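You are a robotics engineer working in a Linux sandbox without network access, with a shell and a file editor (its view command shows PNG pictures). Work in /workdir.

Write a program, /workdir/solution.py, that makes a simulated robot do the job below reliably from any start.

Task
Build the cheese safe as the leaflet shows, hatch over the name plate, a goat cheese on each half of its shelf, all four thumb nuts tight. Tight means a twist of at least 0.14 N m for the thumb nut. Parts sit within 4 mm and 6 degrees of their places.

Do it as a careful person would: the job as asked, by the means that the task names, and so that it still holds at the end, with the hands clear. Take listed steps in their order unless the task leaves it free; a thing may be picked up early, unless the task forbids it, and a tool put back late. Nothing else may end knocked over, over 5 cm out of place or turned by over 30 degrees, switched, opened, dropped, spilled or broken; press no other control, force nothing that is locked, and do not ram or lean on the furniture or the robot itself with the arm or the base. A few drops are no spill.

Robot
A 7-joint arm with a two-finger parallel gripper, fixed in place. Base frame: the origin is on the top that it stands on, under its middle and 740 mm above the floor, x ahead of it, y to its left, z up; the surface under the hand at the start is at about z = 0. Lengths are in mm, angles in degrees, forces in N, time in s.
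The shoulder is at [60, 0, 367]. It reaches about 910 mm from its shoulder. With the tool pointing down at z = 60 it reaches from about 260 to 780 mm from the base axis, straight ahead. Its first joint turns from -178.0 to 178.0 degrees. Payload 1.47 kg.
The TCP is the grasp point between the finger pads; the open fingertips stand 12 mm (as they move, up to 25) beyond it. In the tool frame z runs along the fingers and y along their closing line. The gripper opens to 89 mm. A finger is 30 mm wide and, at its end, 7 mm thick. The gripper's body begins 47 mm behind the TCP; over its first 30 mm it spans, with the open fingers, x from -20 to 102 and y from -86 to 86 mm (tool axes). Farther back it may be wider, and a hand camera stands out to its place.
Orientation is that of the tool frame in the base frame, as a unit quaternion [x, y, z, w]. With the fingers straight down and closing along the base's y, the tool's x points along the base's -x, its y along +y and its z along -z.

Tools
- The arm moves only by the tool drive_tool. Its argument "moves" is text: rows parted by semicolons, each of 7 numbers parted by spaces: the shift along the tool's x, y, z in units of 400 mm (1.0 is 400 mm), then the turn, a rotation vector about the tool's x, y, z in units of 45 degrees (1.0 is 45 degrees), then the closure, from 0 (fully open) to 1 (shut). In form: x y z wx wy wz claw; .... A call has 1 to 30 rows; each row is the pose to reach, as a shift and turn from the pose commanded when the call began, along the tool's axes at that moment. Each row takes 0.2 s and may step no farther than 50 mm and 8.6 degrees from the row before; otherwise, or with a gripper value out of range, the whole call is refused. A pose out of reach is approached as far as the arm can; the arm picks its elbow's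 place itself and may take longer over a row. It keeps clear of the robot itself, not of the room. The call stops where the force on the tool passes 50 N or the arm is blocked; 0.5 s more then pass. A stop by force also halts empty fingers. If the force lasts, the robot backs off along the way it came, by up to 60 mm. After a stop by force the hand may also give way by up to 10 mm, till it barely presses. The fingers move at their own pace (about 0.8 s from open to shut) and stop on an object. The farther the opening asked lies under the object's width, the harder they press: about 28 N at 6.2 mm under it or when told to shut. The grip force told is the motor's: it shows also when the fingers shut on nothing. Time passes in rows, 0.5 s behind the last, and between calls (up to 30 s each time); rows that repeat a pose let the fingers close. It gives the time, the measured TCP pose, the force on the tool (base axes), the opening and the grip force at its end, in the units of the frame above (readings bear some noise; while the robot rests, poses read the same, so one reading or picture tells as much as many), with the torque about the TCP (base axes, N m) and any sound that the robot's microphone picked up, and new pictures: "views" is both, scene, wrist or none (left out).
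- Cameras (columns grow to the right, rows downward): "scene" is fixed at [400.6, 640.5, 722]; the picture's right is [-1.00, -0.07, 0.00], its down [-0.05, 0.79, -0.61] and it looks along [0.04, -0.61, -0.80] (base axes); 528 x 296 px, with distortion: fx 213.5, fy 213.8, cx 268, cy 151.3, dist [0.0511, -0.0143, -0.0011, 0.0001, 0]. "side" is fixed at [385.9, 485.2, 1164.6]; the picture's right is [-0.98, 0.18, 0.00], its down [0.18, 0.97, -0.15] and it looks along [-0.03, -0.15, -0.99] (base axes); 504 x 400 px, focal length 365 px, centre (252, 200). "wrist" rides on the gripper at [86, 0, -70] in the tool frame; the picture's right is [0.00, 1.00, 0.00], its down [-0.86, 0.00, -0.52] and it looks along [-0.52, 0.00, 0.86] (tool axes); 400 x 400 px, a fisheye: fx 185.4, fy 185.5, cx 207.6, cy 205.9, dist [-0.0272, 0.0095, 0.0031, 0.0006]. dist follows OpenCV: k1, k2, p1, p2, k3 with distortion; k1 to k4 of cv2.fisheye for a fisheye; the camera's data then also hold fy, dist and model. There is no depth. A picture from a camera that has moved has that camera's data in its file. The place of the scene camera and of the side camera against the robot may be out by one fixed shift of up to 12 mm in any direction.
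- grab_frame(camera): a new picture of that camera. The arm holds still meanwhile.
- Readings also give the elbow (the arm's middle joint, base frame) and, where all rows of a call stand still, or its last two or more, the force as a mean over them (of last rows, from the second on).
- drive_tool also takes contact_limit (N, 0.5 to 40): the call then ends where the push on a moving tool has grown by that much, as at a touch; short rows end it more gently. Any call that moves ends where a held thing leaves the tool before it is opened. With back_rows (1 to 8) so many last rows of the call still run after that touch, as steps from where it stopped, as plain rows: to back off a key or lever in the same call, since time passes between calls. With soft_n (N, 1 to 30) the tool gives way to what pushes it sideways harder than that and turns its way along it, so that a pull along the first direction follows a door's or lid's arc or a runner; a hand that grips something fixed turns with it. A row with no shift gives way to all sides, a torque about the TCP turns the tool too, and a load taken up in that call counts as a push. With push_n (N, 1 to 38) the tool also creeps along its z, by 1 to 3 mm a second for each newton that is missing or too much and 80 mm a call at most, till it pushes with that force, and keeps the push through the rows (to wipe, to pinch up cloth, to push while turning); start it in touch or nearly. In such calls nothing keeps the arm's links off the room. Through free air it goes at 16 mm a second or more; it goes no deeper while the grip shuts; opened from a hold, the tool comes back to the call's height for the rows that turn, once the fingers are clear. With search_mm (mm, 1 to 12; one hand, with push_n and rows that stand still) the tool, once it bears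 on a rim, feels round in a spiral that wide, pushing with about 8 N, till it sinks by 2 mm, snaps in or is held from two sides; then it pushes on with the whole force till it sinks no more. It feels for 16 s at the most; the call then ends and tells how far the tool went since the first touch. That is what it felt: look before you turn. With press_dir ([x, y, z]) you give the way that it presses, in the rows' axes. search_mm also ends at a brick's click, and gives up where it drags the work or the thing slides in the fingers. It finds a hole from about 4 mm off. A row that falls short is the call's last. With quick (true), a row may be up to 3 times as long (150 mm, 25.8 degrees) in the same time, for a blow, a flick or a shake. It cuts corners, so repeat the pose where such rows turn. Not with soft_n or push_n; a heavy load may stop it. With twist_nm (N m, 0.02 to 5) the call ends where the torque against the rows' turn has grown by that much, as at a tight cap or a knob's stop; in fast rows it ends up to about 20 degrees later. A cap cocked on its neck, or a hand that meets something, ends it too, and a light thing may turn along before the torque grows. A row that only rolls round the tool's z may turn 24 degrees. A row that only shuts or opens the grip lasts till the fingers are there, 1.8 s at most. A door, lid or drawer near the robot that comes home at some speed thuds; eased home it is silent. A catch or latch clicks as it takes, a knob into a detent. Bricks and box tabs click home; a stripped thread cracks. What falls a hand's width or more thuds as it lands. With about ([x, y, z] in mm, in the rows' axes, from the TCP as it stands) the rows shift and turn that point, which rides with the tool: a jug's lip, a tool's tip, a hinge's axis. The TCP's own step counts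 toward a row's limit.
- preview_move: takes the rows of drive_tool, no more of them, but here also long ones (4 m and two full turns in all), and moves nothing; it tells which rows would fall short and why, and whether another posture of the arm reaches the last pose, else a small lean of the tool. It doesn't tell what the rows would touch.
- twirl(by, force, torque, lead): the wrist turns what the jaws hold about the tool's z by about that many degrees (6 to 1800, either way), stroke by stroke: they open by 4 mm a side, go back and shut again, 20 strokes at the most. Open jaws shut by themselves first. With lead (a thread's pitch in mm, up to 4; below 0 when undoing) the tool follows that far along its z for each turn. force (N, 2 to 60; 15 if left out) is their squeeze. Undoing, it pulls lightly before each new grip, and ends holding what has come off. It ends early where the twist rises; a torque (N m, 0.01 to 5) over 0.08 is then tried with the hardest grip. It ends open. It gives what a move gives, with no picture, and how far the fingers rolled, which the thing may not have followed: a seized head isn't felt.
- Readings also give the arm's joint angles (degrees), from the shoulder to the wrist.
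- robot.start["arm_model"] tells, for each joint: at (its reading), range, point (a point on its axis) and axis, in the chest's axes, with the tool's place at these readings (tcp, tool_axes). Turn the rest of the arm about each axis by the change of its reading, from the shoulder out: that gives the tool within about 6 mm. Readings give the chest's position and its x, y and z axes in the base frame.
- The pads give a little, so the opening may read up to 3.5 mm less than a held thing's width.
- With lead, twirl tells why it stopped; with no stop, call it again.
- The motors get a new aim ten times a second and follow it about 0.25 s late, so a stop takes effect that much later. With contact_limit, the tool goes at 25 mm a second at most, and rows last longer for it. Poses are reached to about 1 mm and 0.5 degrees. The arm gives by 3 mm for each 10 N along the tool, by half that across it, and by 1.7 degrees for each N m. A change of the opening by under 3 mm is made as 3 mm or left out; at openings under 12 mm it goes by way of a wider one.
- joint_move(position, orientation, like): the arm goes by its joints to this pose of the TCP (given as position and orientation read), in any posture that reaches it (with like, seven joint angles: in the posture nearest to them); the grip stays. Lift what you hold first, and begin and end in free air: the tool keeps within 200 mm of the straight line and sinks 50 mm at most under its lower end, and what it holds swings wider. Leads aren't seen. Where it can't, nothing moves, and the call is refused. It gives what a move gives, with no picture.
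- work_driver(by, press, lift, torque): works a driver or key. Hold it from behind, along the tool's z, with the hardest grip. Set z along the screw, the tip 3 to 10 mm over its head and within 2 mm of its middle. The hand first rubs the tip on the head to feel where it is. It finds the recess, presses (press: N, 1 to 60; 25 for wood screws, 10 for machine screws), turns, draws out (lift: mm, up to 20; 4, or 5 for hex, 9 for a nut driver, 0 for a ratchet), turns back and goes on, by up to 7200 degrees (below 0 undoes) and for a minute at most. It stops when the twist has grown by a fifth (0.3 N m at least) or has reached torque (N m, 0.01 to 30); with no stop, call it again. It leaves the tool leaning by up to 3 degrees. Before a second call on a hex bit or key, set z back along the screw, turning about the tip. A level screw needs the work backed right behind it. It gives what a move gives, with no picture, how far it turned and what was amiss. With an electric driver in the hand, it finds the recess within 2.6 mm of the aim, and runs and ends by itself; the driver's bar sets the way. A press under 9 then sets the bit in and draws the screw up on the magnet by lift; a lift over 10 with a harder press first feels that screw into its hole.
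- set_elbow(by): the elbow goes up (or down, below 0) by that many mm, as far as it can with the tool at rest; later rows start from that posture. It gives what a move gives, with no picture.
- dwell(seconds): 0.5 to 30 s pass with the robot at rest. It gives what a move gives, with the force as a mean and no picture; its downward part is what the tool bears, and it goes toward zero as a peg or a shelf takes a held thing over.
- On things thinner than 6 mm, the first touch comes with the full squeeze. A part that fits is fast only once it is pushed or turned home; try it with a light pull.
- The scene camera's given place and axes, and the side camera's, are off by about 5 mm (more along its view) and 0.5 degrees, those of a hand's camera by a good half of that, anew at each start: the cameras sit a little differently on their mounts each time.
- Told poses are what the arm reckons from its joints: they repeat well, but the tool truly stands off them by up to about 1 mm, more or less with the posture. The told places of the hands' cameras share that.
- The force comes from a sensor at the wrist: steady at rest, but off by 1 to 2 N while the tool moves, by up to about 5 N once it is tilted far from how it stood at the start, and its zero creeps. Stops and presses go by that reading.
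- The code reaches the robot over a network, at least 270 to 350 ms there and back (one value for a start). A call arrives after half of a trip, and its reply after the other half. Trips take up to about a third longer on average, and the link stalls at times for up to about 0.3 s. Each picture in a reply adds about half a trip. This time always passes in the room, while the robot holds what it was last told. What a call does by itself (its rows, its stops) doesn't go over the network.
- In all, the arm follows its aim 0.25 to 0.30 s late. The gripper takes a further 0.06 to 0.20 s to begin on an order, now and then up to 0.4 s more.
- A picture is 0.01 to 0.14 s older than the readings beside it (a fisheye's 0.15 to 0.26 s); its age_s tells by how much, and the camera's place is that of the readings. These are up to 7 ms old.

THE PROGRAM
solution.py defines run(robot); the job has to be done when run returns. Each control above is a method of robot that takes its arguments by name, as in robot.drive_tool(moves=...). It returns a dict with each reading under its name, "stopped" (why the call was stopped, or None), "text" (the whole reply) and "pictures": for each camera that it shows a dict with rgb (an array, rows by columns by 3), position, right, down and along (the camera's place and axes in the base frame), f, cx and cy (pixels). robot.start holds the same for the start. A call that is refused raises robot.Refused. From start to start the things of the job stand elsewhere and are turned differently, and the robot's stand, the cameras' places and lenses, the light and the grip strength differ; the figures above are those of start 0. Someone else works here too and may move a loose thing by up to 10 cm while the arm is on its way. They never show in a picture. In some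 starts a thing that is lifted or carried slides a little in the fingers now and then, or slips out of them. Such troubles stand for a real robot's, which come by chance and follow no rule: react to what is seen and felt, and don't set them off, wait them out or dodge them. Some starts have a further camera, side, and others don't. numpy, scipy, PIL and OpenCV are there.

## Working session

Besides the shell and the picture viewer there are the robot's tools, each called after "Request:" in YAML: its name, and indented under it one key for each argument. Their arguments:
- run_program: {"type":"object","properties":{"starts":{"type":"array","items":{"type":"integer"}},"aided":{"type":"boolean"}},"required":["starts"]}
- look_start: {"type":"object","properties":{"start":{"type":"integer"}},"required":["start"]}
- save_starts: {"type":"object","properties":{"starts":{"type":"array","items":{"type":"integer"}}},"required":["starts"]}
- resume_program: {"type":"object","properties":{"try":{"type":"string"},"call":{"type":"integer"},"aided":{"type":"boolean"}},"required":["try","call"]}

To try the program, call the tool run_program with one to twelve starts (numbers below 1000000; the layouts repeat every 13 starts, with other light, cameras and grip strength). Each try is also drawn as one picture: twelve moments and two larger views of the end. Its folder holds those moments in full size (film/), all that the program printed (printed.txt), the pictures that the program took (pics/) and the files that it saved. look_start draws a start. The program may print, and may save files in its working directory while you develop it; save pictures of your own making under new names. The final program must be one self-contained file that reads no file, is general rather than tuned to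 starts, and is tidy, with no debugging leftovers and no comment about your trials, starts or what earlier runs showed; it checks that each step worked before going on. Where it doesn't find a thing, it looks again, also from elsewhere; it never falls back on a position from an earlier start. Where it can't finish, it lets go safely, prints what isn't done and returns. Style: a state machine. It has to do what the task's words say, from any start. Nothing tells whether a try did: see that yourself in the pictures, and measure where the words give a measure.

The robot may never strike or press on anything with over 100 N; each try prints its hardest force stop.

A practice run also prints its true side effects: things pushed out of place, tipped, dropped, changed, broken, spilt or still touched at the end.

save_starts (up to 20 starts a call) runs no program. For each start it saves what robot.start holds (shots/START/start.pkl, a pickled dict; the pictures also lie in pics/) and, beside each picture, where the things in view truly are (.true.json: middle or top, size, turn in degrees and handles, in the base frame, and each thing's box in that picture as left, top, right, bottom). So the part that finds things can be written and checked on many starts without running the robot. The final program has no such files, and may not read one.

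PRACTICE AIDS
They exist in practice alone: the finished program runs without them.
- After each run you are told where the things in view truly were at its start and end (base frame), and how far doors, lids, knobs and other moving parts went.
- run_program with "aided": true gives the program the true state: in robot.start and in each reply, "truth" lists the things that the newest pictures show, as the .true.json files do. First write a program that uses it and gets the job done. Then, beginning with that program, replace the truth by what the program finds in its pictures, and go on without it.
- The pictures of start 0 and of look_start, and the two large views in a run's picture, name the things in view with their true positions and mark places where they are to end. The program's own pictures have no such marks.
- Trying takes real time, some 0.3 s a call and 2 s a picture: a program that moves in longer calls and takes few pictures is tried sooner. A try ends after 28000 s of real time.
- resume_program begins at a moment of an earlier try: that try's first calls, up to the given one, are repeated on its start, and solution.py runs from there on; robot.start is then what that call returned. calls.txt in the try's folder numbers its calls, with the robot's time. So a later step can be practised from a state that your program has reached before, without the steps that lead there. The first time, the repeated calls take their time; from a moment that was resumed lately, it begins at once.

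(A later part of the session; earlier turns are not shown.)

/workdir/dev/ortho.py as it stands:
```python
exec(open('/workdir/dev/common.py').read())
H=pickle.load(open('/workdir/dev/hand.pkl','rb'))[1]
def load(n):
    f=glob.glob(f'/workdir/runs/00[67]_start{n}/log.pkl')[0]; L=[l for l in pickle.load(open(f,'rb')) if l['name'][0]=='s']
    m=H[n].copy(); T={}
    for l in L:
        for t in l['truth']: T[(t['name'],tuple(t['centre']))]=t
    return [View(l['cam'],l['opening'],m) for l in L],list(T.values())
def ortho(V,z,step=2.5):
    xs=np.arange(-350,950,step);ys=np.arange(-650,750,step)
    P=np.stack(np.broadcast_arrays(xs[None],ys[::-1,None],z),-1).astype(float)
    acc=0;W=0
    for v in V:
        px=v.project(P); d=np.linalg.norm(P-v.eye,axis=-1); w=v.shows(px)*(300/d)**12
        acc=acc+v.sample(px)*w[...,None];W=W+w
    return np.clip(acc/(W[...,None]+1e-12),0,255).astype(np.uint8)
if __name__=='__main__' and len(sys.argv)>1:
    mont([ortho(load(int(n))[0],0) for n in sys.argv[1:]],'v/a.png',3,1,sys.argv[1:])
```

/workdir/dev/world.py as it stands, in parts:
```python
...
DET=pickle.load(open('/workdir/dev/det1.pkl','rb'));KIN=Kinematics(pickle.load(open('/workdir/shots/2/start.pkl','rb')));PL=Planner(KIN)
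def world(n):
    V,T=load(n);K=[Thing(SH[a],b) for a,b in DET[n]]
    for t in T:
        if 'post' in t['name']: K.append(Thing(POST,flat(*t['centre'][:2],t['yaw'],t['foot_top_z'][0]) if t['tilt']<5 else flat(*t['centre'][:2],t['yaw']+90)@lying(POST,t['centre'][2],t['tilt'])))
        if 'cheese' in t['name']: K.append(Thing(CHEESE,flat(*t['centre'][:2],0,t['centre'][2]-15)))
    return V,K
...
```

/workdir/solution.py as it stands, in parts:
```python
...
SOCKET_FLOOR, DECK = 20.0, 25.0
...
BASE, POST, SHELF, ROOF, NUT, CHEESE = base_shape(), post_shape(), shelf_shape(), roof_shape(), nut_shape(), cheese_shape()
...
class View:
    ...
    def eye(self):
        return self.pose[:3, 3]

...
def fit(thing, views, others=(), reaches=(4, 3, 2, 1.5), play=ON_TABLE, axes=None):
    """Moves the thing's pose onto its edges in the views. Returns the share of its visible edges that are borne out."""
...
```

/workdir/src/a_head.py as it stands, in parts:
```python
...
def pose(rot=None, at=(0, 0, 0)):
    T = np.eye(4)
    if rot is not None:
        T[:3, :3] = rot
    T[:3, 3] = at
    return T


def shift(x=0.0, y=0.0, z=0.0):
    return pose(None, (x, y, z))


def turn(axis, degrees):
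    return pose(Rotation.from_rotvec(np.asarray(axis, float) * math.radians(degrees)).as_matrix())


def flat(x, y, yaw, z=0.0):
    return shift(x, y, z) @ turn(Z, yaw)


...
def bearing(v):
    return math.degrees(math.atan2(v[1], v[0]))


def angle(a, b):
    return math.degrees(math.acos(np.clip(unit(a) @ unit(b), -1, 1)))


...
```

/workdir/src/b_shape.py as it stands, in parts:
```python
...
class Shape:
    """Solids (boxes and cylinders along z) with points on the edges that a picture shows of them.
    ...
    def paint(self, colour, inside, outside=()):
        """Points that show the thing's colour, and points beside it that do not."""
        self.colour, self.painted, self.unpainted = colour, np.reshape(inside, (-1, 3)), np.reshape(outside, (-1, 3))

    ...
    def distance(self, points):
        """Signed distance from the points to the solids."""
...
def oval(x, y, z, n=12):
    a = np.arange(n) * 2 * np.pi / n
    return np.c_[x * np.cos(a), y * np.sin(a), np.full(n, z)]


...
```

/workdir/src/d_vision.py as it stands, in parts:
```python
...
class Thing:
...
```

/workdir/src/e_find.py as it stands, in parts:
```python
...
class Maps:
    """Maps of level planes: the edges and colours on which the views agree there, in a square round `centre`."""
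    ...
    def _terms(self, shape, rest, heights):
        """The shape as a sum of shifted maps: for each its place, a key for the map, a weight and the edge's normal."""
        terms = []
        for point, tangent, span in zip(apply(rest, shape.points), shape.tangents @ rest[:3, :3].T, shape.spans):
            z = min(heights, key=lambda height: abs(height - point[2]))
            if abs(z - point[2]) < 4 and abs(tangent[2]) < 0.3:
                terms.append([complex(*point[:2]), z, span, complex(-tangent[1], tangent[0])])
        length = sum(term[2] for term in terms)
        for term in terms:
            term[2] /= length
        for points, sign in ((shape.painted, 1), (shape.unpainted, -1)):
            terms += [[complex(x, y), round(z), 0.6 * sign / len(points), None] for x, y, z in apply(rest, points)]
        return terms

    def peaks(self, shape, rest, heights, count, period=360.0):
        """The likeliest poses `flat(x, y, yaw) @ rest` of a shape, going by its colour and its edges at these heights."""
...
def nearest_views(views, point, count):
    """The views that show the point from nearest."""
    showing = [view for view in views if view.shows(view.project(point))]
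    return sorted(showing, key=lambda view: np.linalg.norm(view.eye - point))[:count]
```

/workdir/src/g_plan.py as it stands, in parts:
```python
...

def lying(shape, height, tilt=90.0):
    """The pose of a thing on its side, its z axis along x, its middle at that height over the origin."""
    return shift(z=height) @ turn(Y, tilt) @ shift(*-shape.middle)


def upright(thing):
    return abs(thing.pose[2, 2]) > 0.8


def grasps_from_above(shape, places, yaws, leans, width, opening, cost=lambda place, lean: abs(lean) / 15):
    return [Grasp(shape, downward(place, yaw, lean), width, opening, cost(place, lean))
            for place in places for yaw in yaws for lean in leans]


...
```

View /workdir/v/a.png

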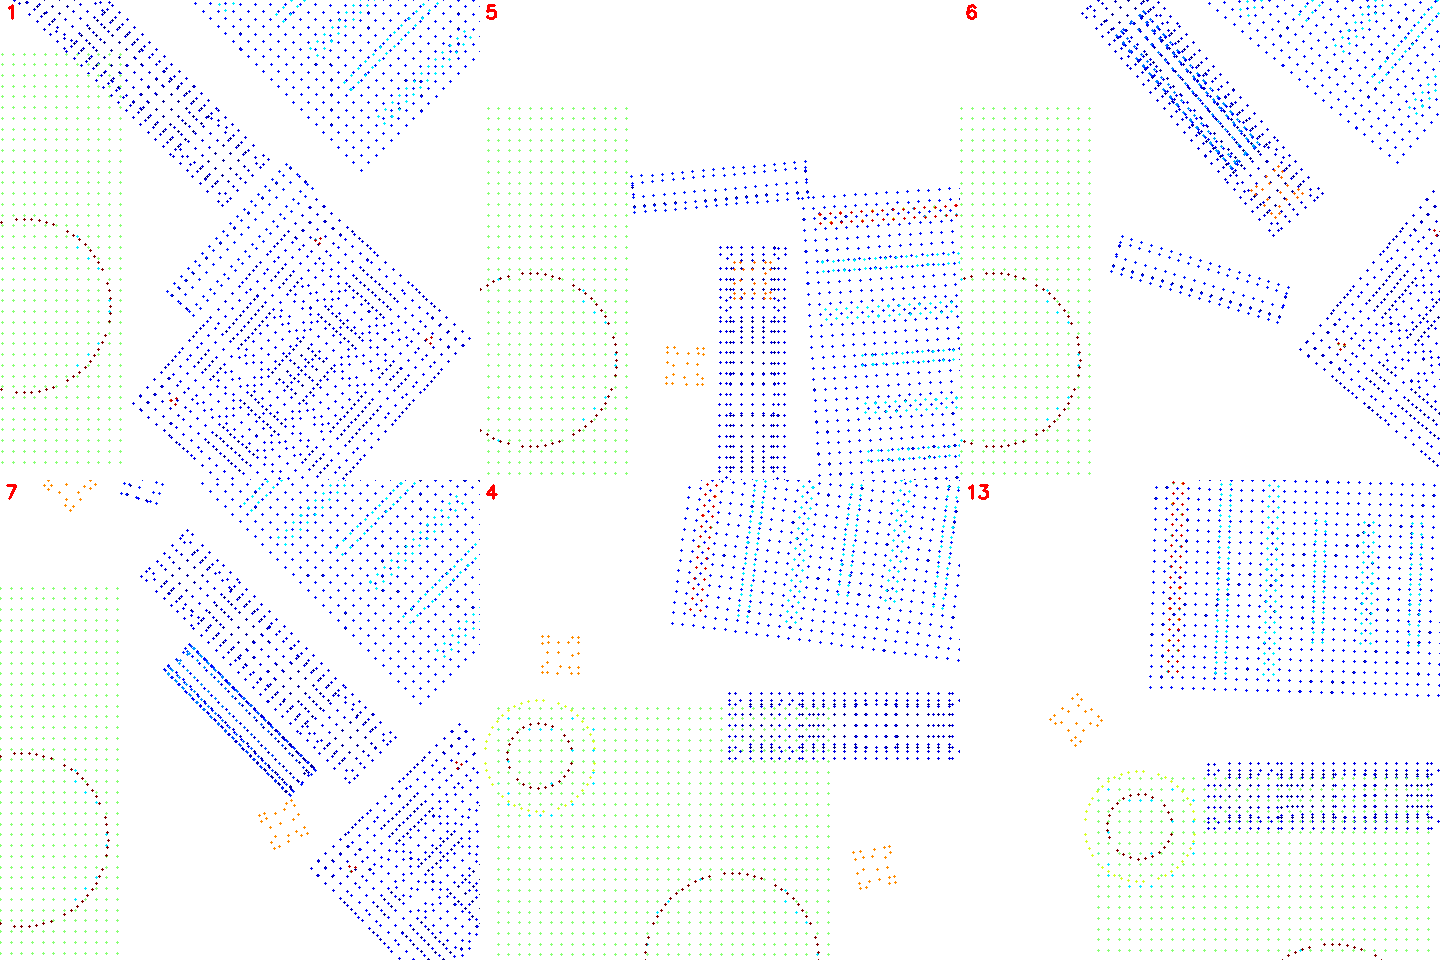

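```bash
cd /workdir && python - <<'E'
s=open('src/g_plan.py').read()
i=s.index('def lying(');j=s.index('def grasps_from_above')
blk=s[i:j];open('src/g_plan.py','w').write(s[:i]+s[j:])
s=open('src/e_find.py').read()
s=s.replace("""        for term in terms:
            term[2] /= length
""","""        for term in terms:
            term[2] /= length
""")
s+='''

'''+blk+'''def spot_shape(colour, inside, outside, z):
    s = Shape('spot', 1)
    s.paint(colour, oval(inside, inside, z, 6), oval(outside, outside, z))
    return s


LEVEL = np.eye(4)
# for each kind of thing: what to search with, how that rests, the heights of its edges, its period in yaw, and how the thing rests
SEARCHES = {
    BASE: [(BASE, LEVEL, [DECK], 180, LEVEL)],
    ROOF: [(ROOF, LEVEL, [10, 43], 360, LEVEL)],
    SHELF: [(SHELF, LEVEL, [8, 33], 360, LEVEL)],
    FULL_RACK: [(FULL_RACK, LEVEL, [RACK_TOP, 72, 180], 360, LEVEL)],
    TRAY: [(TRAY, LEVEL, [TRAY_TOP], 180, LEVEL)],
    BOARD: [(BOARD, LEVEL, [8], 180, LEVEL)],
    LEAFLET: [(LEAFLET, LEANING_BACK, [5, 267], 360, LEVEL)],
    POST: [(PLAIN_POST, shift(z=3), [148], 90, LEVEL), (PLAIN_POST, lying(POST, 15), [30], 180, LEVEL),
           (PLAIN_POST, lying(POST, 32, 82), [38, 47, 56], 360, LEVEL)],
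    CHEESE: [(spot_shape('cheese', 14, 38, 30), LEVEL, [], 1, shift(z=4))],
    NUT: [(spot_shape('brass', 4, 24, 12), LEVEL, [], 1, lying(NUT, 10))],
}


def variants(thing):
    """The poses that a coarse search cannot tell from the thing's."""
    shape, T = thing.shape, thing.pose
    if shape is POST:
        return [T @ turn(Z, a) for a in range(0, 360, 90)]
    if shape in (ROOF, SHELF):
        return [T, T @ turn(Z, 180)]
    if shape is NUT:
        x, y, z = thing.middle
        return [flat(x, y, yaw) @ lying(NUT, 10) for yaw in range(0, 360, 30)] + [flat(x, y, 0) @ lying(NUT, 14, a) for a in (0, 180)]
    return [T]


def settle(thing, views, others, reaches=(4, 3, 2, 1.5)):
    """Fits a thing that rests on the table or on something low, with the play that this leaves it."""
    shape = thing.shape
    if shape is CHEESE:
        return fit(thing, views, others, reaches, ((20, 20, 4), (10, 10, 0.01)))
    if shape in (POST, NUT) and not upright(thing):
        turns = (2, 5, 20) if shape is POST else (0.01, 3, 20)
        return fit(thing, views, others, reaches, ((15, 15, 4 if shape is POST else 1.5), turns), flat(0, 0, bearing(thing.pose[:3, 2])))
    return fit(thing, views, others, reaches, ((20, 20, 2), (0.4, 0.4, 20)))


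def search(shape, maps, others, count):
    """The likeliest things of a kind that the maps show where nothing else is, each with its score."""
    found = []
    for pattern, rest, heights, period, final in SEARCHES[shape]:
        clear = ((score, Thing(shape, peak.pose @ final)) for score, peak in maps.peaks(pattern, rest, heights, 400, period))
        clear = ((score, thing) for score, thing in clear
                 if all(other.distance(thing.middle) > 0 for other in others) and all(thing.gap(other) > -7.5 for other in others))
        found += itertools.islice(clear, count)
    return sorted(found, key=lambda pair: -pair[0])[:count]
'''
open('src/e_find.py','w').write(s)
E
cat > dev/t28.py <<'E'
exec(open('/workdir/dev/world.py').read())
R={}
for n in map(int,sys.argv[1:]):
    V,T=load(n);t0=time.time();K=[Thing(SH[a],b) for a,b in DET[n]];P=np.array([t['centre'] for t in T if 'post' in t['name']]);C=np.array([t['centre'] for t in T if 'cheese' in t['name']])
    lo,hi=np.min([k.middle for k in K if k.shape is not LEAFLET],0),np.max([k.middle for k in K if k.shape is not LEAFLET],0)
    M=Maps(V,(lo+hi)/2,(hi-lo)[:2].max()/2+260,2.5);o=''
    F=[]
    for s,t in search(POST,M,K+[STAND],12):
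        W=nearest_views(V,t.middle,5);settle(t,W,K,(4,3))
        sup,t=max(((settle(u:=Thing(POST,T_),W,K,(2,1.5)),u) for T_ in variants(t)),key=lambda r:r[0]);F.append((s+sup,s,sup,t))
    F.sort(key=lambda r:-r[0]);got=[]
    for a,s,sup,t in F:
        if all(t.gap(u)>-3 for u in got): got.append(t);o+=' %.2f+%.2f%s'%(s,sup,'(%.0f)'%d if (d:=np.linalg.norm(P-t.middle,axis=1).min())<10 else '')
        if len(got)==6: break
    K+=got[:4];o+=' |'
    F=search(CHEESE,M,K,4)
    for s,t in F: o+=' %.2f+%.2f'%(s,settle(t,nearest_views(V,t.middle,5),K))+('(%.0f t%.0f)'%(d,angle(t.pose[:3,2],Z)) if (d:=np.linalg.norm(C-t.middle,axis=1).min())<20 else '')
    K+=[t for s,t in F[:2]];o+=' |'
    F=search(NUT,M,K,7);o+=' '.join('%.2f'%s for s,t in F);N=[t for s,t in F[:4]]
    F=search(BOARD,M,[k for k in K if k.shape is not CHEESE],25);F=sorted([(settle(t,nearest_views(V,t.middle,5),K),i,t) for i,(s,t) in enumerate(F)],key=lambda r:-r[0])
    o+=' | '+' '.join('%.2f#%d'%r[:2] for r in F[:3]);K+=N+[F[0][2]]
    R[n]=[(t.shape.name,t.pose) for t in K]
    print(n,o,'%.0fs'%(time.time()-t0))
pickle.dump(R,open('dev/det2.pkl','wb'))
E
python dev/t28.py 1 2 3 4 5 6 7 8 9 10 11 12 13
```

```text
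1  1.23+0.71(2) 0.97+0.70(3) 0.97+0.68(3) 0.99+0.66(1) 0.93+0.45 0.95+0.40 | 0.49+0.56(2 t4) 0.49+0.58(2 t6) 0.25+0.00 0.24+0.04 |0.26 0.23 0.21 0.17 0.17 0.14 0.13 | 0.44#17 0.43#6 0.43#1 5s
2  1.00+0.78(2) 1.00+0.76(2) 0.97+0.78(2) 1.09+0.65 0.97+0.67(2) 0.77+0.48 | 0.52+0.64(3 t6) 0.51+0.75(4 t3) 0.25+0.00 0.24+0.00 |0.34 0.32 0.27 0.21 0.21 0.17 0.15 | 0.52#1 0.50#21 0.42#22 5s
3  1.21+0.71(2) 0.91+0.78(1) 1.00+0.68(2) 0.91+0.76(2) 0.97+0.51 0.87+0.53 | 0.55+0.81(2 t6) 0.55+0.82(2 t3) 0.26+0.00 0.23+0.02 |0.29 0.29 0.28 0.27 0.20 0.14 0.14 | 0.51#5 0.46#3 0.39#10 5s
4  1.09+0.74(1) 0.93+0.71(1) 1.03+0.58 0.87+0.68(1) 0.84+0.70(1) 0.83+0.57 | 0.38+0.70(2 t5) 0.37+0.74(1 t2) 0.25+0.00 0.25+0.00 |0.32 0.32 0.32 0.31 0.14 0.13 0.13 | 0.55#7 0.50#5 0.44#17 5s
5  0.97+0.71(1) 0.97+0.65(1) 1.00+0.60(2) 0.85+0.70(1) 0.97+0.54 0.85+0.37 | 0.56+0.85(2 t3) 0.55+0.85(2 t2) 0.25+0.05 0.22+0.05 |0.36 0.32 0.32 0.31 0.16 0.14 0.12 | 0.57#7 0.57#18 0.53#5 5s
6  1.04+0.66(1) 1.04+0.62(2) 0.98+0.59(2) 0.88+0.63(1) 0.81+0.51 0.81+0.39 | 0.53+0.61(1 t5) 0.51+0.52(2 t5) 0.27+0.04 0.26+0.04 |0.26 0.26 0.23 0.22 0.20 0.16 0.14 | 0.42#0 0.41#4 0.41#20 6s
7  0.99+0.85(2) 1.07+0.74(2) 1.01+0.77(1) 0.96+0.76(1) 1.11+0.59 0.85+0.37 | 0.52+0.83(1 t4) 0.49+0.77(1 t11) 0.26+0.04 0.23+0.06 |0.37 0.35 0.33 0.29 0.18 0.18 0.13 | 0.52#0 0.51#3 0.48#2 5s
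8  1.10+0.76(2) 1.01+0.77(1) 1.12+0.64 0.92+0.75(1) 0.94+0.73(2) 0.82+0.45 | 0.53+0.77(2 t0) 0.53+0.62(2 t4) 0.23+0.05 0.23+0.00 |0.33 0.33 0.31 0.25 0.18 0.17 0.13 | 0.58#6 0.51#23 0.49#7 5s
9  1.01+0.74(1) 0.99+0.75(1) 1.01+0.63(1) 0.99+0.64(2) 0.83+0.56 0.80+0.41 | 0.56+0.67(1 t3) 0.56+0.71(2 t10) 0.28+0.05 0.25+0.03 |0.29 0.29 0.25 0.23 0.13 0.12 0.12 | 0.41#8 0.39#7 0.39#5 5s
10  0.97+0.65(2) 0.92+0.63(2) 0.90+0.63(1) 0.93+0.56(2) 0.89+0.58 0.74+0.33 | 0.53+0.66(2 t2) 0.52+0.76(2 t1) 0.25+0.00 0.22+0.00 |0.35 0.32 0.28 0.26 0.15 0.13 0.13 | 0.49#1 0.44#0 0.44#16 5s
11  1.06+0.74(1) 1.01+0.76(1) 1.13+0.63 1.03+0.73(1) 0.96+0.78(0) 0.82+0.47 | 0.55+0.79(2 t8) 0.55+0.73(2 t7) 0.29+0.05 0.26+0.06 |0.34 0.33 0.28 0.27 0.21 0.19 0.15 | 0.52#7 0.50#0 0.48#6 5s
12  1.29+0.69(1) 1.11+0.69(1) 1.04+0.72(1) 0.96+0.71(0) 0.99+0.39 0.88+0.44 | 0.55+0.83(1 t3) 0.54+0.81(2 t10) 0.27+0.00 0.26+0.05 |0.36 0.36 0.33 0.30 0.19 0.17 0.13 | 0.45#15 0.45#22 0.43#18 5s
13  0.84+0.76(1) 0.86+0.68(1) 0.76+0.51 0.79+0.36 0.76+0.32 0.72+0.19 | 0.47+0.55(2 t7) 0.42+0.79(2 t3) 0.24+0.01 0.24+0.01 |0.32 0.27 0.25 0.22 0.18 0.17 0.14 | 0.41#17 0.40#7 0.38#1 6s
```

```bash
cd /workdir; ls; ls src dev; wc -l src/*.py
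```

```text
dev
pics
runs
shots
solution.py
src
start0
v
dev:
arm0.py
arm1.py
cal004.pkl
cal004b.pkl
common.py
det0.pkl
det1.pkl
det2.pkl
dimfit.py
dims.py
dims2.py
dims3.py
dims4.py
e1.py
e2.py
e3.py
e4.py
e5.py
e6.py
e7.py
e8.py
hand.pkl
hand.py
kin0.py
leaf.py
lib0.py
m.py
mk.sh
mont.py
mounts0.pkl
ortho.py
shapes0.py
t1.py
t10.py
t11.py
t12.py
t13.py
t14.py
t15.py
t16.py
t17.py
t18.py
t19.py
t2.py
t20.py
t21.py
t22.py
t23.py
t24.py
t25.py
t26.py
t27.py
t28.py
t3.py
t4.py
t5.py
t6.py
t7.py
t8.py
t9.py
tr.py
viz.py
world.py

src:
a_head.py
b_shape.py
c_parts.py
d_vision.py
e_find.py
f_arm.py
g_plan.py
   96 src/a_head.py
  138 src/b_shape.py
  155 src/c_parts.py
  283 src/d_vision.py
  148 src/e_find.py
  118 src/f_arm.py
  228 src/g_plan.py
 1166 total
```

```bash
cd /workdir; cat src/a_head.py src/b_shape.py src/c_parts.py
```

```text
"""Builds the cheese safe of the leaflet.

A state machine (class Builder) works through the leaflet's steps. Parts are found and measured by fitting edge
models to pictures of the wrist camera, moves are planned against those models, and joints are made by touch.
Lengths are in mm, angles in degrees, forces in N; a pose is a 4 x 4 matrix.
"""
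import functools
import itertools
import math

import cv2
import numpy as np
from scipy import ndimage
from scipy.spatial import cKDTree
from scipy.spatial.transform import Rotation

X, Y, Z = np.eye(3)


# ---------------------------------------------------------------- poses

def unit(v):
    v = np.asarray(v, float)
    return v / np.maximum(np.linalg.norm(v, axis=-1, keepdims=True), 1e-12)


def pose(rot=None, at=(0, 0, 0)):
    T = np.eye(4)
    if rot is not None:
        T[:3, :3] = rot
    T[:3, 3] = at
    return T


def shift(x=0.0, y=0.0, z=0.0):
    return pose(None, (x, y, z))


def turn(axis, degrees):
    return pose(Rotation.from_rotvec(np.asarray(axis, float) * math.radians(degrees)).as_matrix())


def flat(x, y, yaw, z=0.0):
    return shift(x, y, z) @ turn(Z, yaw)


def inverse(T):
    return pose(T[:3, :3].T, -T[:3, :3].T @ T[:3, 3])


def apply(T, points):
    return np.asarray(points, float) @ T[:3, :3].T + T[:3, 3]


def twist(v):
    """The pose for a shift v[:3] and a rotation vector v[3:] in radians."""
    return pose(Rotation.from_rotvec(v[3:]).as_matrix(), v[:3])


def untwist(T):
    return np.r_[T[:3, 3], Rotation.from_matrix(T[:3, :3]).as_rotvec()]


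def apart(A, B):
    """Distance and angle between two poses."""
    v = untwist(inverse(A) @ B)
    return np.linalg.norm(v[:3]), math.degrees(np.linalg.norm(v[3:]))


def blend(A, B, share):
    return A @ twist(untwist(inverse(A) @ B) * share)


def bearing(v):
    return math.degrees(math.atan2(v[1], v[0]))


def angle(a, b):
    return math.degrees(math.acos(np.clip(unit(a) @ unit(b), -1, 1)))


def wrap(degrees, period=360.0):
    return (degrees + period / 2) % period - period / 2


def levelled(T):
    """The pose turned about its origin, the short way, until its z axis points straight up."""
    axis = np.cross(T[:3, 2], Z)
    return pose(turn(unit(axis), angle(T[:3, 2], Z))[:3, :3] @ T[:3, :3], T[:3, 3])


def downward(at, yaw, lean=0.0):
    """A tool pose with the fingers down, the camera on the side `yaw`, the fingertips swung to that side by `lean`."""
    return flat(at[0], at[1], yaw, at[2]) @ turn(X, 180) @ turn(Y, lean)


# ---------------------------------------------------------------- models of the things

class Shape:
    """Solids (boxes and cylinders along z) with points on the edges that a picture shows of them.

    A shape with a tint is found by its outline alone, as a patch that is yellower (1) or paler (-1) than wood."""

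    def __init__(self, name, step, tint=0):
        self.name, self.step, self.tint = name, step, tint
        self.boxes = np.zeros((0, 2, 3))
        self.cylinders = np.zeros((0, 5))
        self.points, self.tangents = np.zeros((0, 3)), np.zeros((0, 3))
        self.limbs, self.spans, self.ids = np.zeros(0), np.zeros(0), np.zeros(0, int)
        self.colour, self.painted, self.unpainted = None, np.zeros((0, 3)), np.zeros((0, 3))

    def box(self, x0, x1, y0, y1, z0, z1):
        self.boxes = np.concatenate([self.boxes, np.sort([[[x0, y0, z0], [x1, y1, z1]]], axis=1)])

    def cylinder(self, x, y, radius, z0, z1):
        self.cylinders = np.vstack([self.cylinders, [x, y, radius, z0, z1]])

    def _add(self, points, tangents, span, limb=0.0):
        n = len(points)
        self.ids = np.r_[self.ids, np.full(n, self.ids.max(initial=-1) + 1)]
        self.points = np.vstack([self.points, points])
        self.tangents = np.vstack([self.tangents, np.broadcast_to(tangents, (n, 3))])
        self.limbs, self.spans = np.r_[self.limbs, np.full(n, limb)], np.r_[self.spans, np.full(n, span)]

    def line(self, a, b, step=None, limb=0.0):
        a, b = np.array(a, float), np.array(b, float)
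        length = np.linalg.norm(b - a)
        n = max(1, int(length / (step or self.step) + 0.37))
        self._add(a + np.outer((np.arange(n) + 0.5) / n, b - a), unit(b - a), length / n, limb)

    def loop(self, corners, z, step=None):
        for a, b in zip(corners, corners[1:] + corners[:1]):
            self.line((*a, z), (*b, z), step)

    def prism(self, corners, z0, z1, step=None):
        self.loop(corners, z0, step)
        self.loop(corners, z1, step)
        for corner in corners:
            self.line((*corner, z0), (*corner, z1), step)

    def ring(self, x, y, radius, z, n):
        a = np.arange(n) * 2 * np.pi / n
        self._add(np.c_[x + radius * np.cos(a), y + radius * np.sin(a), np.full(n, z)],
                  np.c_[-np.sin(a), np.cos(a), np.zeros(n)], 2 * np.pi * radius / n)

    def sides(self, x, y, radius, z0, z1, step=None):
        """The two outlines of a cylinder, which move with the point of view."""
        for side in (1, -1):
            self.line((x, y, z0), (x, y, z1), step, side * radius)

    def paint(self, colour, inside, outside=()):
        """Points that show the thing's colour, and points beside it that do not."""
        self.colour, self.painted, self.unpainted = colour, np.reshape(inside, (-1, 3)), np.reshape(outside, (-1, 3))

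    def edges(self, eye):
        """The edge points as seen from `eye`."""
        if not self.limbs.any():
            return self.points
        across = unit(np.cross(self.tangents, eye - self.points))
        return self.points + across * self.limbs[:, None]

    def hides(self, eye, points, slack=0.25):
        """Which of the points have a solid between them and `eye`."""
        ray = points - eye
        ray = np.where(np.abs(ray) < 1e-9, 1e-9, ray)
        end = (1 - 0.6 / np.linalg.norm(ray, axis=1))[:, None]
        hidden = np.zeros(len(points), bool)
        if len(self.boxes):
            t0 = (self.boxes[:, 0] + slack - eye) / ray[:, None]
            t1 = (self.boxes[:, 1] - slack - eye) / ray[:, None]
            enter, leave = np.minimum(t0, t1).max(2), np.maximum(t0, t1).min(2)
            hidden |= ((enter < leave) & (enter < end) & (leave > 0)).any(1)
        if len(self.cylinders):
            c = self.cylinders
            offset = eye[:2] - c[:, :2]
            a, b = (ray[:, :2] ** 2).sum(1)[:, None], ray[:, :2] @ offset.T
            gap = b * b - a * ((offset ** 2).sum(1) - (c[:, 2] - slack) ** 2)
            root = np.sqrt(np.maximum(gap, 0))
            t0, t1 = (c[:, 3] + slack - eye[2]) / ray[:, 2:], (c[:, 4] - slack - eye[2]) / ray[:, 2:]
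            enter = np.maximum((-b - root) / a, np.minimum(t0, t1))
            leave = np.minimum((-b + root) / a, np.maximum(t0, t1))
            hidden |= ((gap > 0) & (enter < leave) & (enter < end) & (leave > 0)).any(1)
        return hidden

    def inner_side(self, eye, points, tangents):
        """For edge points on the outline, the side (1 or -1) on which the solids lie; 0 for other points."""
        ray = points - eye
        across = unit(np.cross(tangents, ray)) * 1.3
        return self.hides(eye, eye + 2 * (ray + across)).astype(int) - self.hides(eye, eye + 2 * (ray - across))

    def distance(self, points):
        """Signed distance from the points to the solids."""
        best = np.full(points.shape[:-1], 1e4)
        beyond = [np.abs(points - (lo + hi) / 2) - (hi - lo) / 2 for lo, hi in self.boxes]
        beyond += [np.stack([np.hypot(points[..., 0] - x, points[..., 1] - y) - r,
                             np.abs(points[..., 2] - (z0 + z1) / 2) - (z1 - z0) / 2], -1)
                   for x, y, r, z0, z1 in self.cylinders]
        for d in beyond:
            best = np.minimum(best, np.linalg.norm(np.maximum(d, 0), axis=-1) + np.minimum(d.max(-1), 0))
        return best

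    def finish(self):
        c = self.cylinders
        self.low = np.vstack([self.boxes[:, 0], np.c_[c[:, :2] - c[:, 2:3], c[:, 3]]]).min(0)
        self.high = np.vstack([self.boxes[:, 1], np.c_[c[:, :2] + c[:, 2:3], c[:, 4]]]).max(0)
        self.middle, self.radius = (self.low + self.high) / 2, np.linalg.norm(self.high - self.low) / 2
        self.skin = self._skin()
        return self

    def _skin(self, step=9):
        """Points spread over the solids' surface."""
        def spread(a, b):
            return np.linspace(a, b, math.ceil((b - a) / step) + 1)
        points = [list(itertools.product(*map(spread, lo, hi))) for lo, hi in self.boxes]
        points += [oval(r, r, z, math.ceil(r)) + (x, y, 0) for x, y, r, z0, z1 in self.cylinders for z in spread(z0, z1)]
        points = np.vstack(points)
        points = points[self.distance(points) > -0.1]
        order = np.argsort(-np.linalg.norm(points - self.middle, axis=1))
        return points[order][np.unique(np.round(points[order] / (0.8 * step)), axis=0, return_index=True)[1]]


def rectangle(x0, x1, y0, y1):
    return [(x0, y0), (x1, y0), (x1, y1), (x0, y1)]




def oval(x, y, z, n=12):
    a = np.arange(n) * 2 * np.pi / n
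    return np.c_[x * np.cos(a), y * np.sin(a), np.full(n, z)]


def border(x, y, z):
    return [(a * x, b * y, z) for a in (-1, -0.5, 0, 0.5, 1) for b in (-1, -0.5, 0, 0.5, 1) if max(abs(a), abs(b)) == 1]
ROD_X, ROD_Y, ROD_TOP = 90.0, 62.0, 184.0
SOCKET_FLOOR, DECK = 20.0, 25.0
POST_HEIGHT, SCREEN_HEIGHT, HATCH_HEIGHT, SHELF_PLATE, ROOF_PLATE, NUT_HEIGHT = 145.0, 66.0, 174.0, 8.0, 10.0, 28.0
LONG, SHORT, THICK = 78.6, 50.6, 3.9
SLOT_FLOOR, RACK_TOP, TRAY_TOP = 6.0, 28.0, 20.0
RACK_SLOTS, TRAY_SOCKETS = np.arange(-120.0, 121, 40), (-96.0, -32.0, 32.0, 96.0)
CORNERS = ((-1, -1), (1, -1), (1, 1), (-1, 1))


def base_shape():
    s, half = Shape('base', 6), 15.8
    s.box(-114, 114, -86, 86, 4, SOCKET_FLOOR)
    s.box(half - ROD_X, ROD_X - half, -86, 86, 4, DECK)
    s.box(-114, 114, half - ROD_Y, ROD_Y - half, 4, DECK)
    s.prism(rectangle(-114, 114, -86, 86), 4, DECK)
    for side in (1, -1):
        s.box(side * 114, side * (ROD_X + half), -86, 86, 4, DECK)
        s.box(-114, 114, side * 86, side * (ROD_Y + half), 4, DECK)
    for a, b in CORNERS:
        x, y = a * ROD_X, b * ROD_Y
        s.loop(rectangle(x - half, x + half, y - half, y + half), DECK)
        s.loop(rectangle(x - half, x + half, y - half, y + half), SOCKET_FLOOR)
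        s.cylinder(x, y, 2.75, SOCKET_FLOOR, ROD_TOP)
        s.sides(x, y, 2.75, 40, 160, 12)
        s.sides(x, y, 2.75, 172, 182, 3)
    s.paint('slate', border(107, 79, DECK), border(126, 98, DECK))
    return s.finish()


def post_shape():
    """The grooves are in the faces toward +x and +y."""
    s, h, w, d = Shape('post', 4), 15.0, 4.6, 10.5
    s.box(-h, d, -h, d, 0, POST_HEIGHT)
    for corner in ((-h, h, -h, -w), (-h, -w, -h, h), (w, h, w, h)):
        s.box(*corner, 0, POST_HEIGHT)
    outline = [(-h, -h), (h, -h), (h, -w), (d, -w), (d, w), (h, w), (h, h), (w, h), (w, d), (-w, d), (-w, h), (-h, h)]
    for z in (0, POST_HEIGHT):
        s.loop(outline, z)
        s.ring(0, 0, 5.15, z, 12)
    for corner in outline:
        s.line((*corner, 0), (*corner, POST_HEIGHT), 10)
    return s.finish()


def panel_shape(name, half, height):
    s = Shape(name, 5)
    s.box(-half, half, -THICK, THICK, 0, height)
    for a, b in CORNERS:
        s.line((a * half, b * THICK, 0), (a * half, b * THICK, height))
        s.line((-half, a * THICK, max(b, 0) * height), (half, a * THICK, max(b, 0) * height))
        s.line((a * half, -2.7, max(b, 0) * height), (a * half, 2.7, max(b, 0) * height), 1.3)
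    return s.finish()


def shelf_shape():
    s, x, y, back, front = Shape('shelf', 6), 74.4, 46.4, 66.0, -57.0
    s.box(-94, 94, -y, y, 0, SHELF_PLATE)
    s.box(-x, x, front, back, 0, SHELF_PLATE)
    s.prism([(-x, front), (x, front), (x, -y), (94, -y), (94, y), (x, y), (x, back), (-x, back), (-x, y), (-94, y),
             (-94, -y), (-x, -y)], 0, SHELF_PLATE)
    s.box(-5.6, 5.6, -40, 40, 0, 33)
    s.prism(rectangle(-5.6, 5.6, -40, 40), SHELF_PLATE, 33)
    return s.finish()


def roof_shape():
    s, x, y, ear, notch = Shape('roof', 6), 109.3, 81.2, 80.4, -57.0
    s.box(-x, x, notch, y, 0, ROOF_PLATE)
    for side in (1, -1):
        s.box(side * ear, side * x, -y, y, 0, ROOF_PLATE)
    for a, b in CORNERS:
        s.ring(a * ROD_X, b * ROD_Y, 3.6, ROOF_PLATE, 10)
    s.prism([(-x, -y), (-ear, -y), (-ear, notch), (ear, notch), (ear, -y), (x, -y), (x, y), (-x, y)], 0, ROOF_PLATE)
    s.box(-38.5, 38.5, -6.6, 6.6, 31.5, 43)
    s.prism(rectangle(-38.5, 38.5, -6.6, 6.6), 31.5, 43)
    s.paint('green', border(100, 50, ROOF_PLATE))
    return s.finish()


def nut_shape():
    s, neck = Shape('nut', 2.5, tint=1), 11.5
    s.cylinder(0, 0, 8, 0, neck + 1)
    s.cylinder(0, 0, 10, neck, NUT_HEIGHT)
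    s.sides(0, 0, 8, 0, neck)
    s.sides(0, 0, 10, neck, NUT_HEIGHT)
    for radius, z in ((8, 0), (10, neck), (10, NUT_HEIGHT)):
        s.ring(0, 0, radius, z, 16)
    return s.finish()


def cheese_shape():
    s = Shape('cheese', 4, tint=-1)
    s.cylinder(0, 0, 25, 5, 25)
    s.cylinder(0, 0, 21, 0, 30)
    s.sides(0, 0, 25, 5, 25)
    for radius, z in ((21, 30), (25, 25), (25, 5)):
        s.ring(0, 0, radius, z, 28)
    s.paint('cheese', oval(15, 15, 27), oval(38, 38, 27))
    return s.finish()


def block_shape(name, x, y, height, step=8):
    s = Shape(name, step)
    s.paint('wood', border(x - 8, y - 8, height))
    s.box(-x, x, -y, y, 0, height)
    s.prism(rectangle(-x, x, -y, y), 0, height)
    return s.finish()


def tray_shape():
    s, half = Shape('tray', 5), 15.7
    s.box(-122, 122, -27, 27, 0, SLOT_FLOOR)
    s.prism(rectangle(-122, 122, -27, 27), 0, TRAY_TOP)
    for side in (1, -1):
        s.box(-122, 122, side * half, side * 27, 0, TRAY_TOP)
    for x in TRAY_SOCKETS:
        s.loop(rectangle(x - half, x + half, -half, half), TRAY_TOP)
    walls = [-122] + [x + side * half for x in TRAY_SOCKETS for side in (-1, 1)] + [122]
    for x0, x1 in zip(walls[::2], walls[1::2]):
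        s.box(x0, x1, -27, 27, 0, TRAY_TOP)
    return s.finish()


def rack_shape(filled):
    """The block whose slots hold the panels across its x axis, with or without their top edges."""
    s = block_shape('rack', 138, 92, RACK_TOP)
    for x, panel in zip(RACK_SLOTS, RACKED if filled else ()):
        s.loop(rectangle(x - THICK, x + THICK, panel.low[0], panel.high[0]), SLOT_FLOOR + panel.high[2], 8)
    return s


def leaflet_shape():
    """A card that faces -y, with the prop behind it; it stands as LEANING_BACK has it."""
    s, x, top = Shape('leaflet', 15), 211.0, 302.0
    s.box(-x, x, 0.5, 6, 0, top)
    s.box(-170, 170, 6, 170, 0, 200)
    corners = [(-x, 0, 0), (x, 0, 0), (x, 0, top), (-x, 0, top)]
    for a, b in zip(corners, corners[1:] + corners[:1]):
        s.line(a, b)
    s.paint('paper', [(u, 0, z) for z in (12, 150, 290) for u in np.linspace(12 - x, x - 12, 7)],
            [(u, 0, z) for z in (12, 150, 290) for u in (-x - 15, x + 15)]
            + [(u, y, z) for y, z in ((-18, -16), (0, 330)) for u in (-150, 0, 150)])
    return s.finish()


BASE, POST, SHELF, ROOF, NUT, CHEESE = base_shape(), post_shape(), shelf_shape(), roof_shape(), nut_shape(), cheese_shape()
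LONG_SCREEN, SHORT_SCREEN = panel_shape('long screen', LONG, SCREEN_HEIGHT), panel_shape('short screen', SHORT, SCREEN_HEIGHT)
HATCH = panel_shape('hatch', LONG, HATCH_HEIGHT)


RACKED = [SHORT_SCREEN] * 4 + [LONG_SCREEN] * 2 + [HATCH]
PLAIN_POST = block_shape('post', 15, 15, POST_HEIGHT, 5)
TRAY, BOARD, LEAFLET = tray_shape(), block_shape('board', 75, 31, 8), leaflet_shape()
RACK, FULL_RACK = rack_shape(False), rack_shape(True)
LEANING_BACK = shift(z=5.4) @ turn(X, -30)
```

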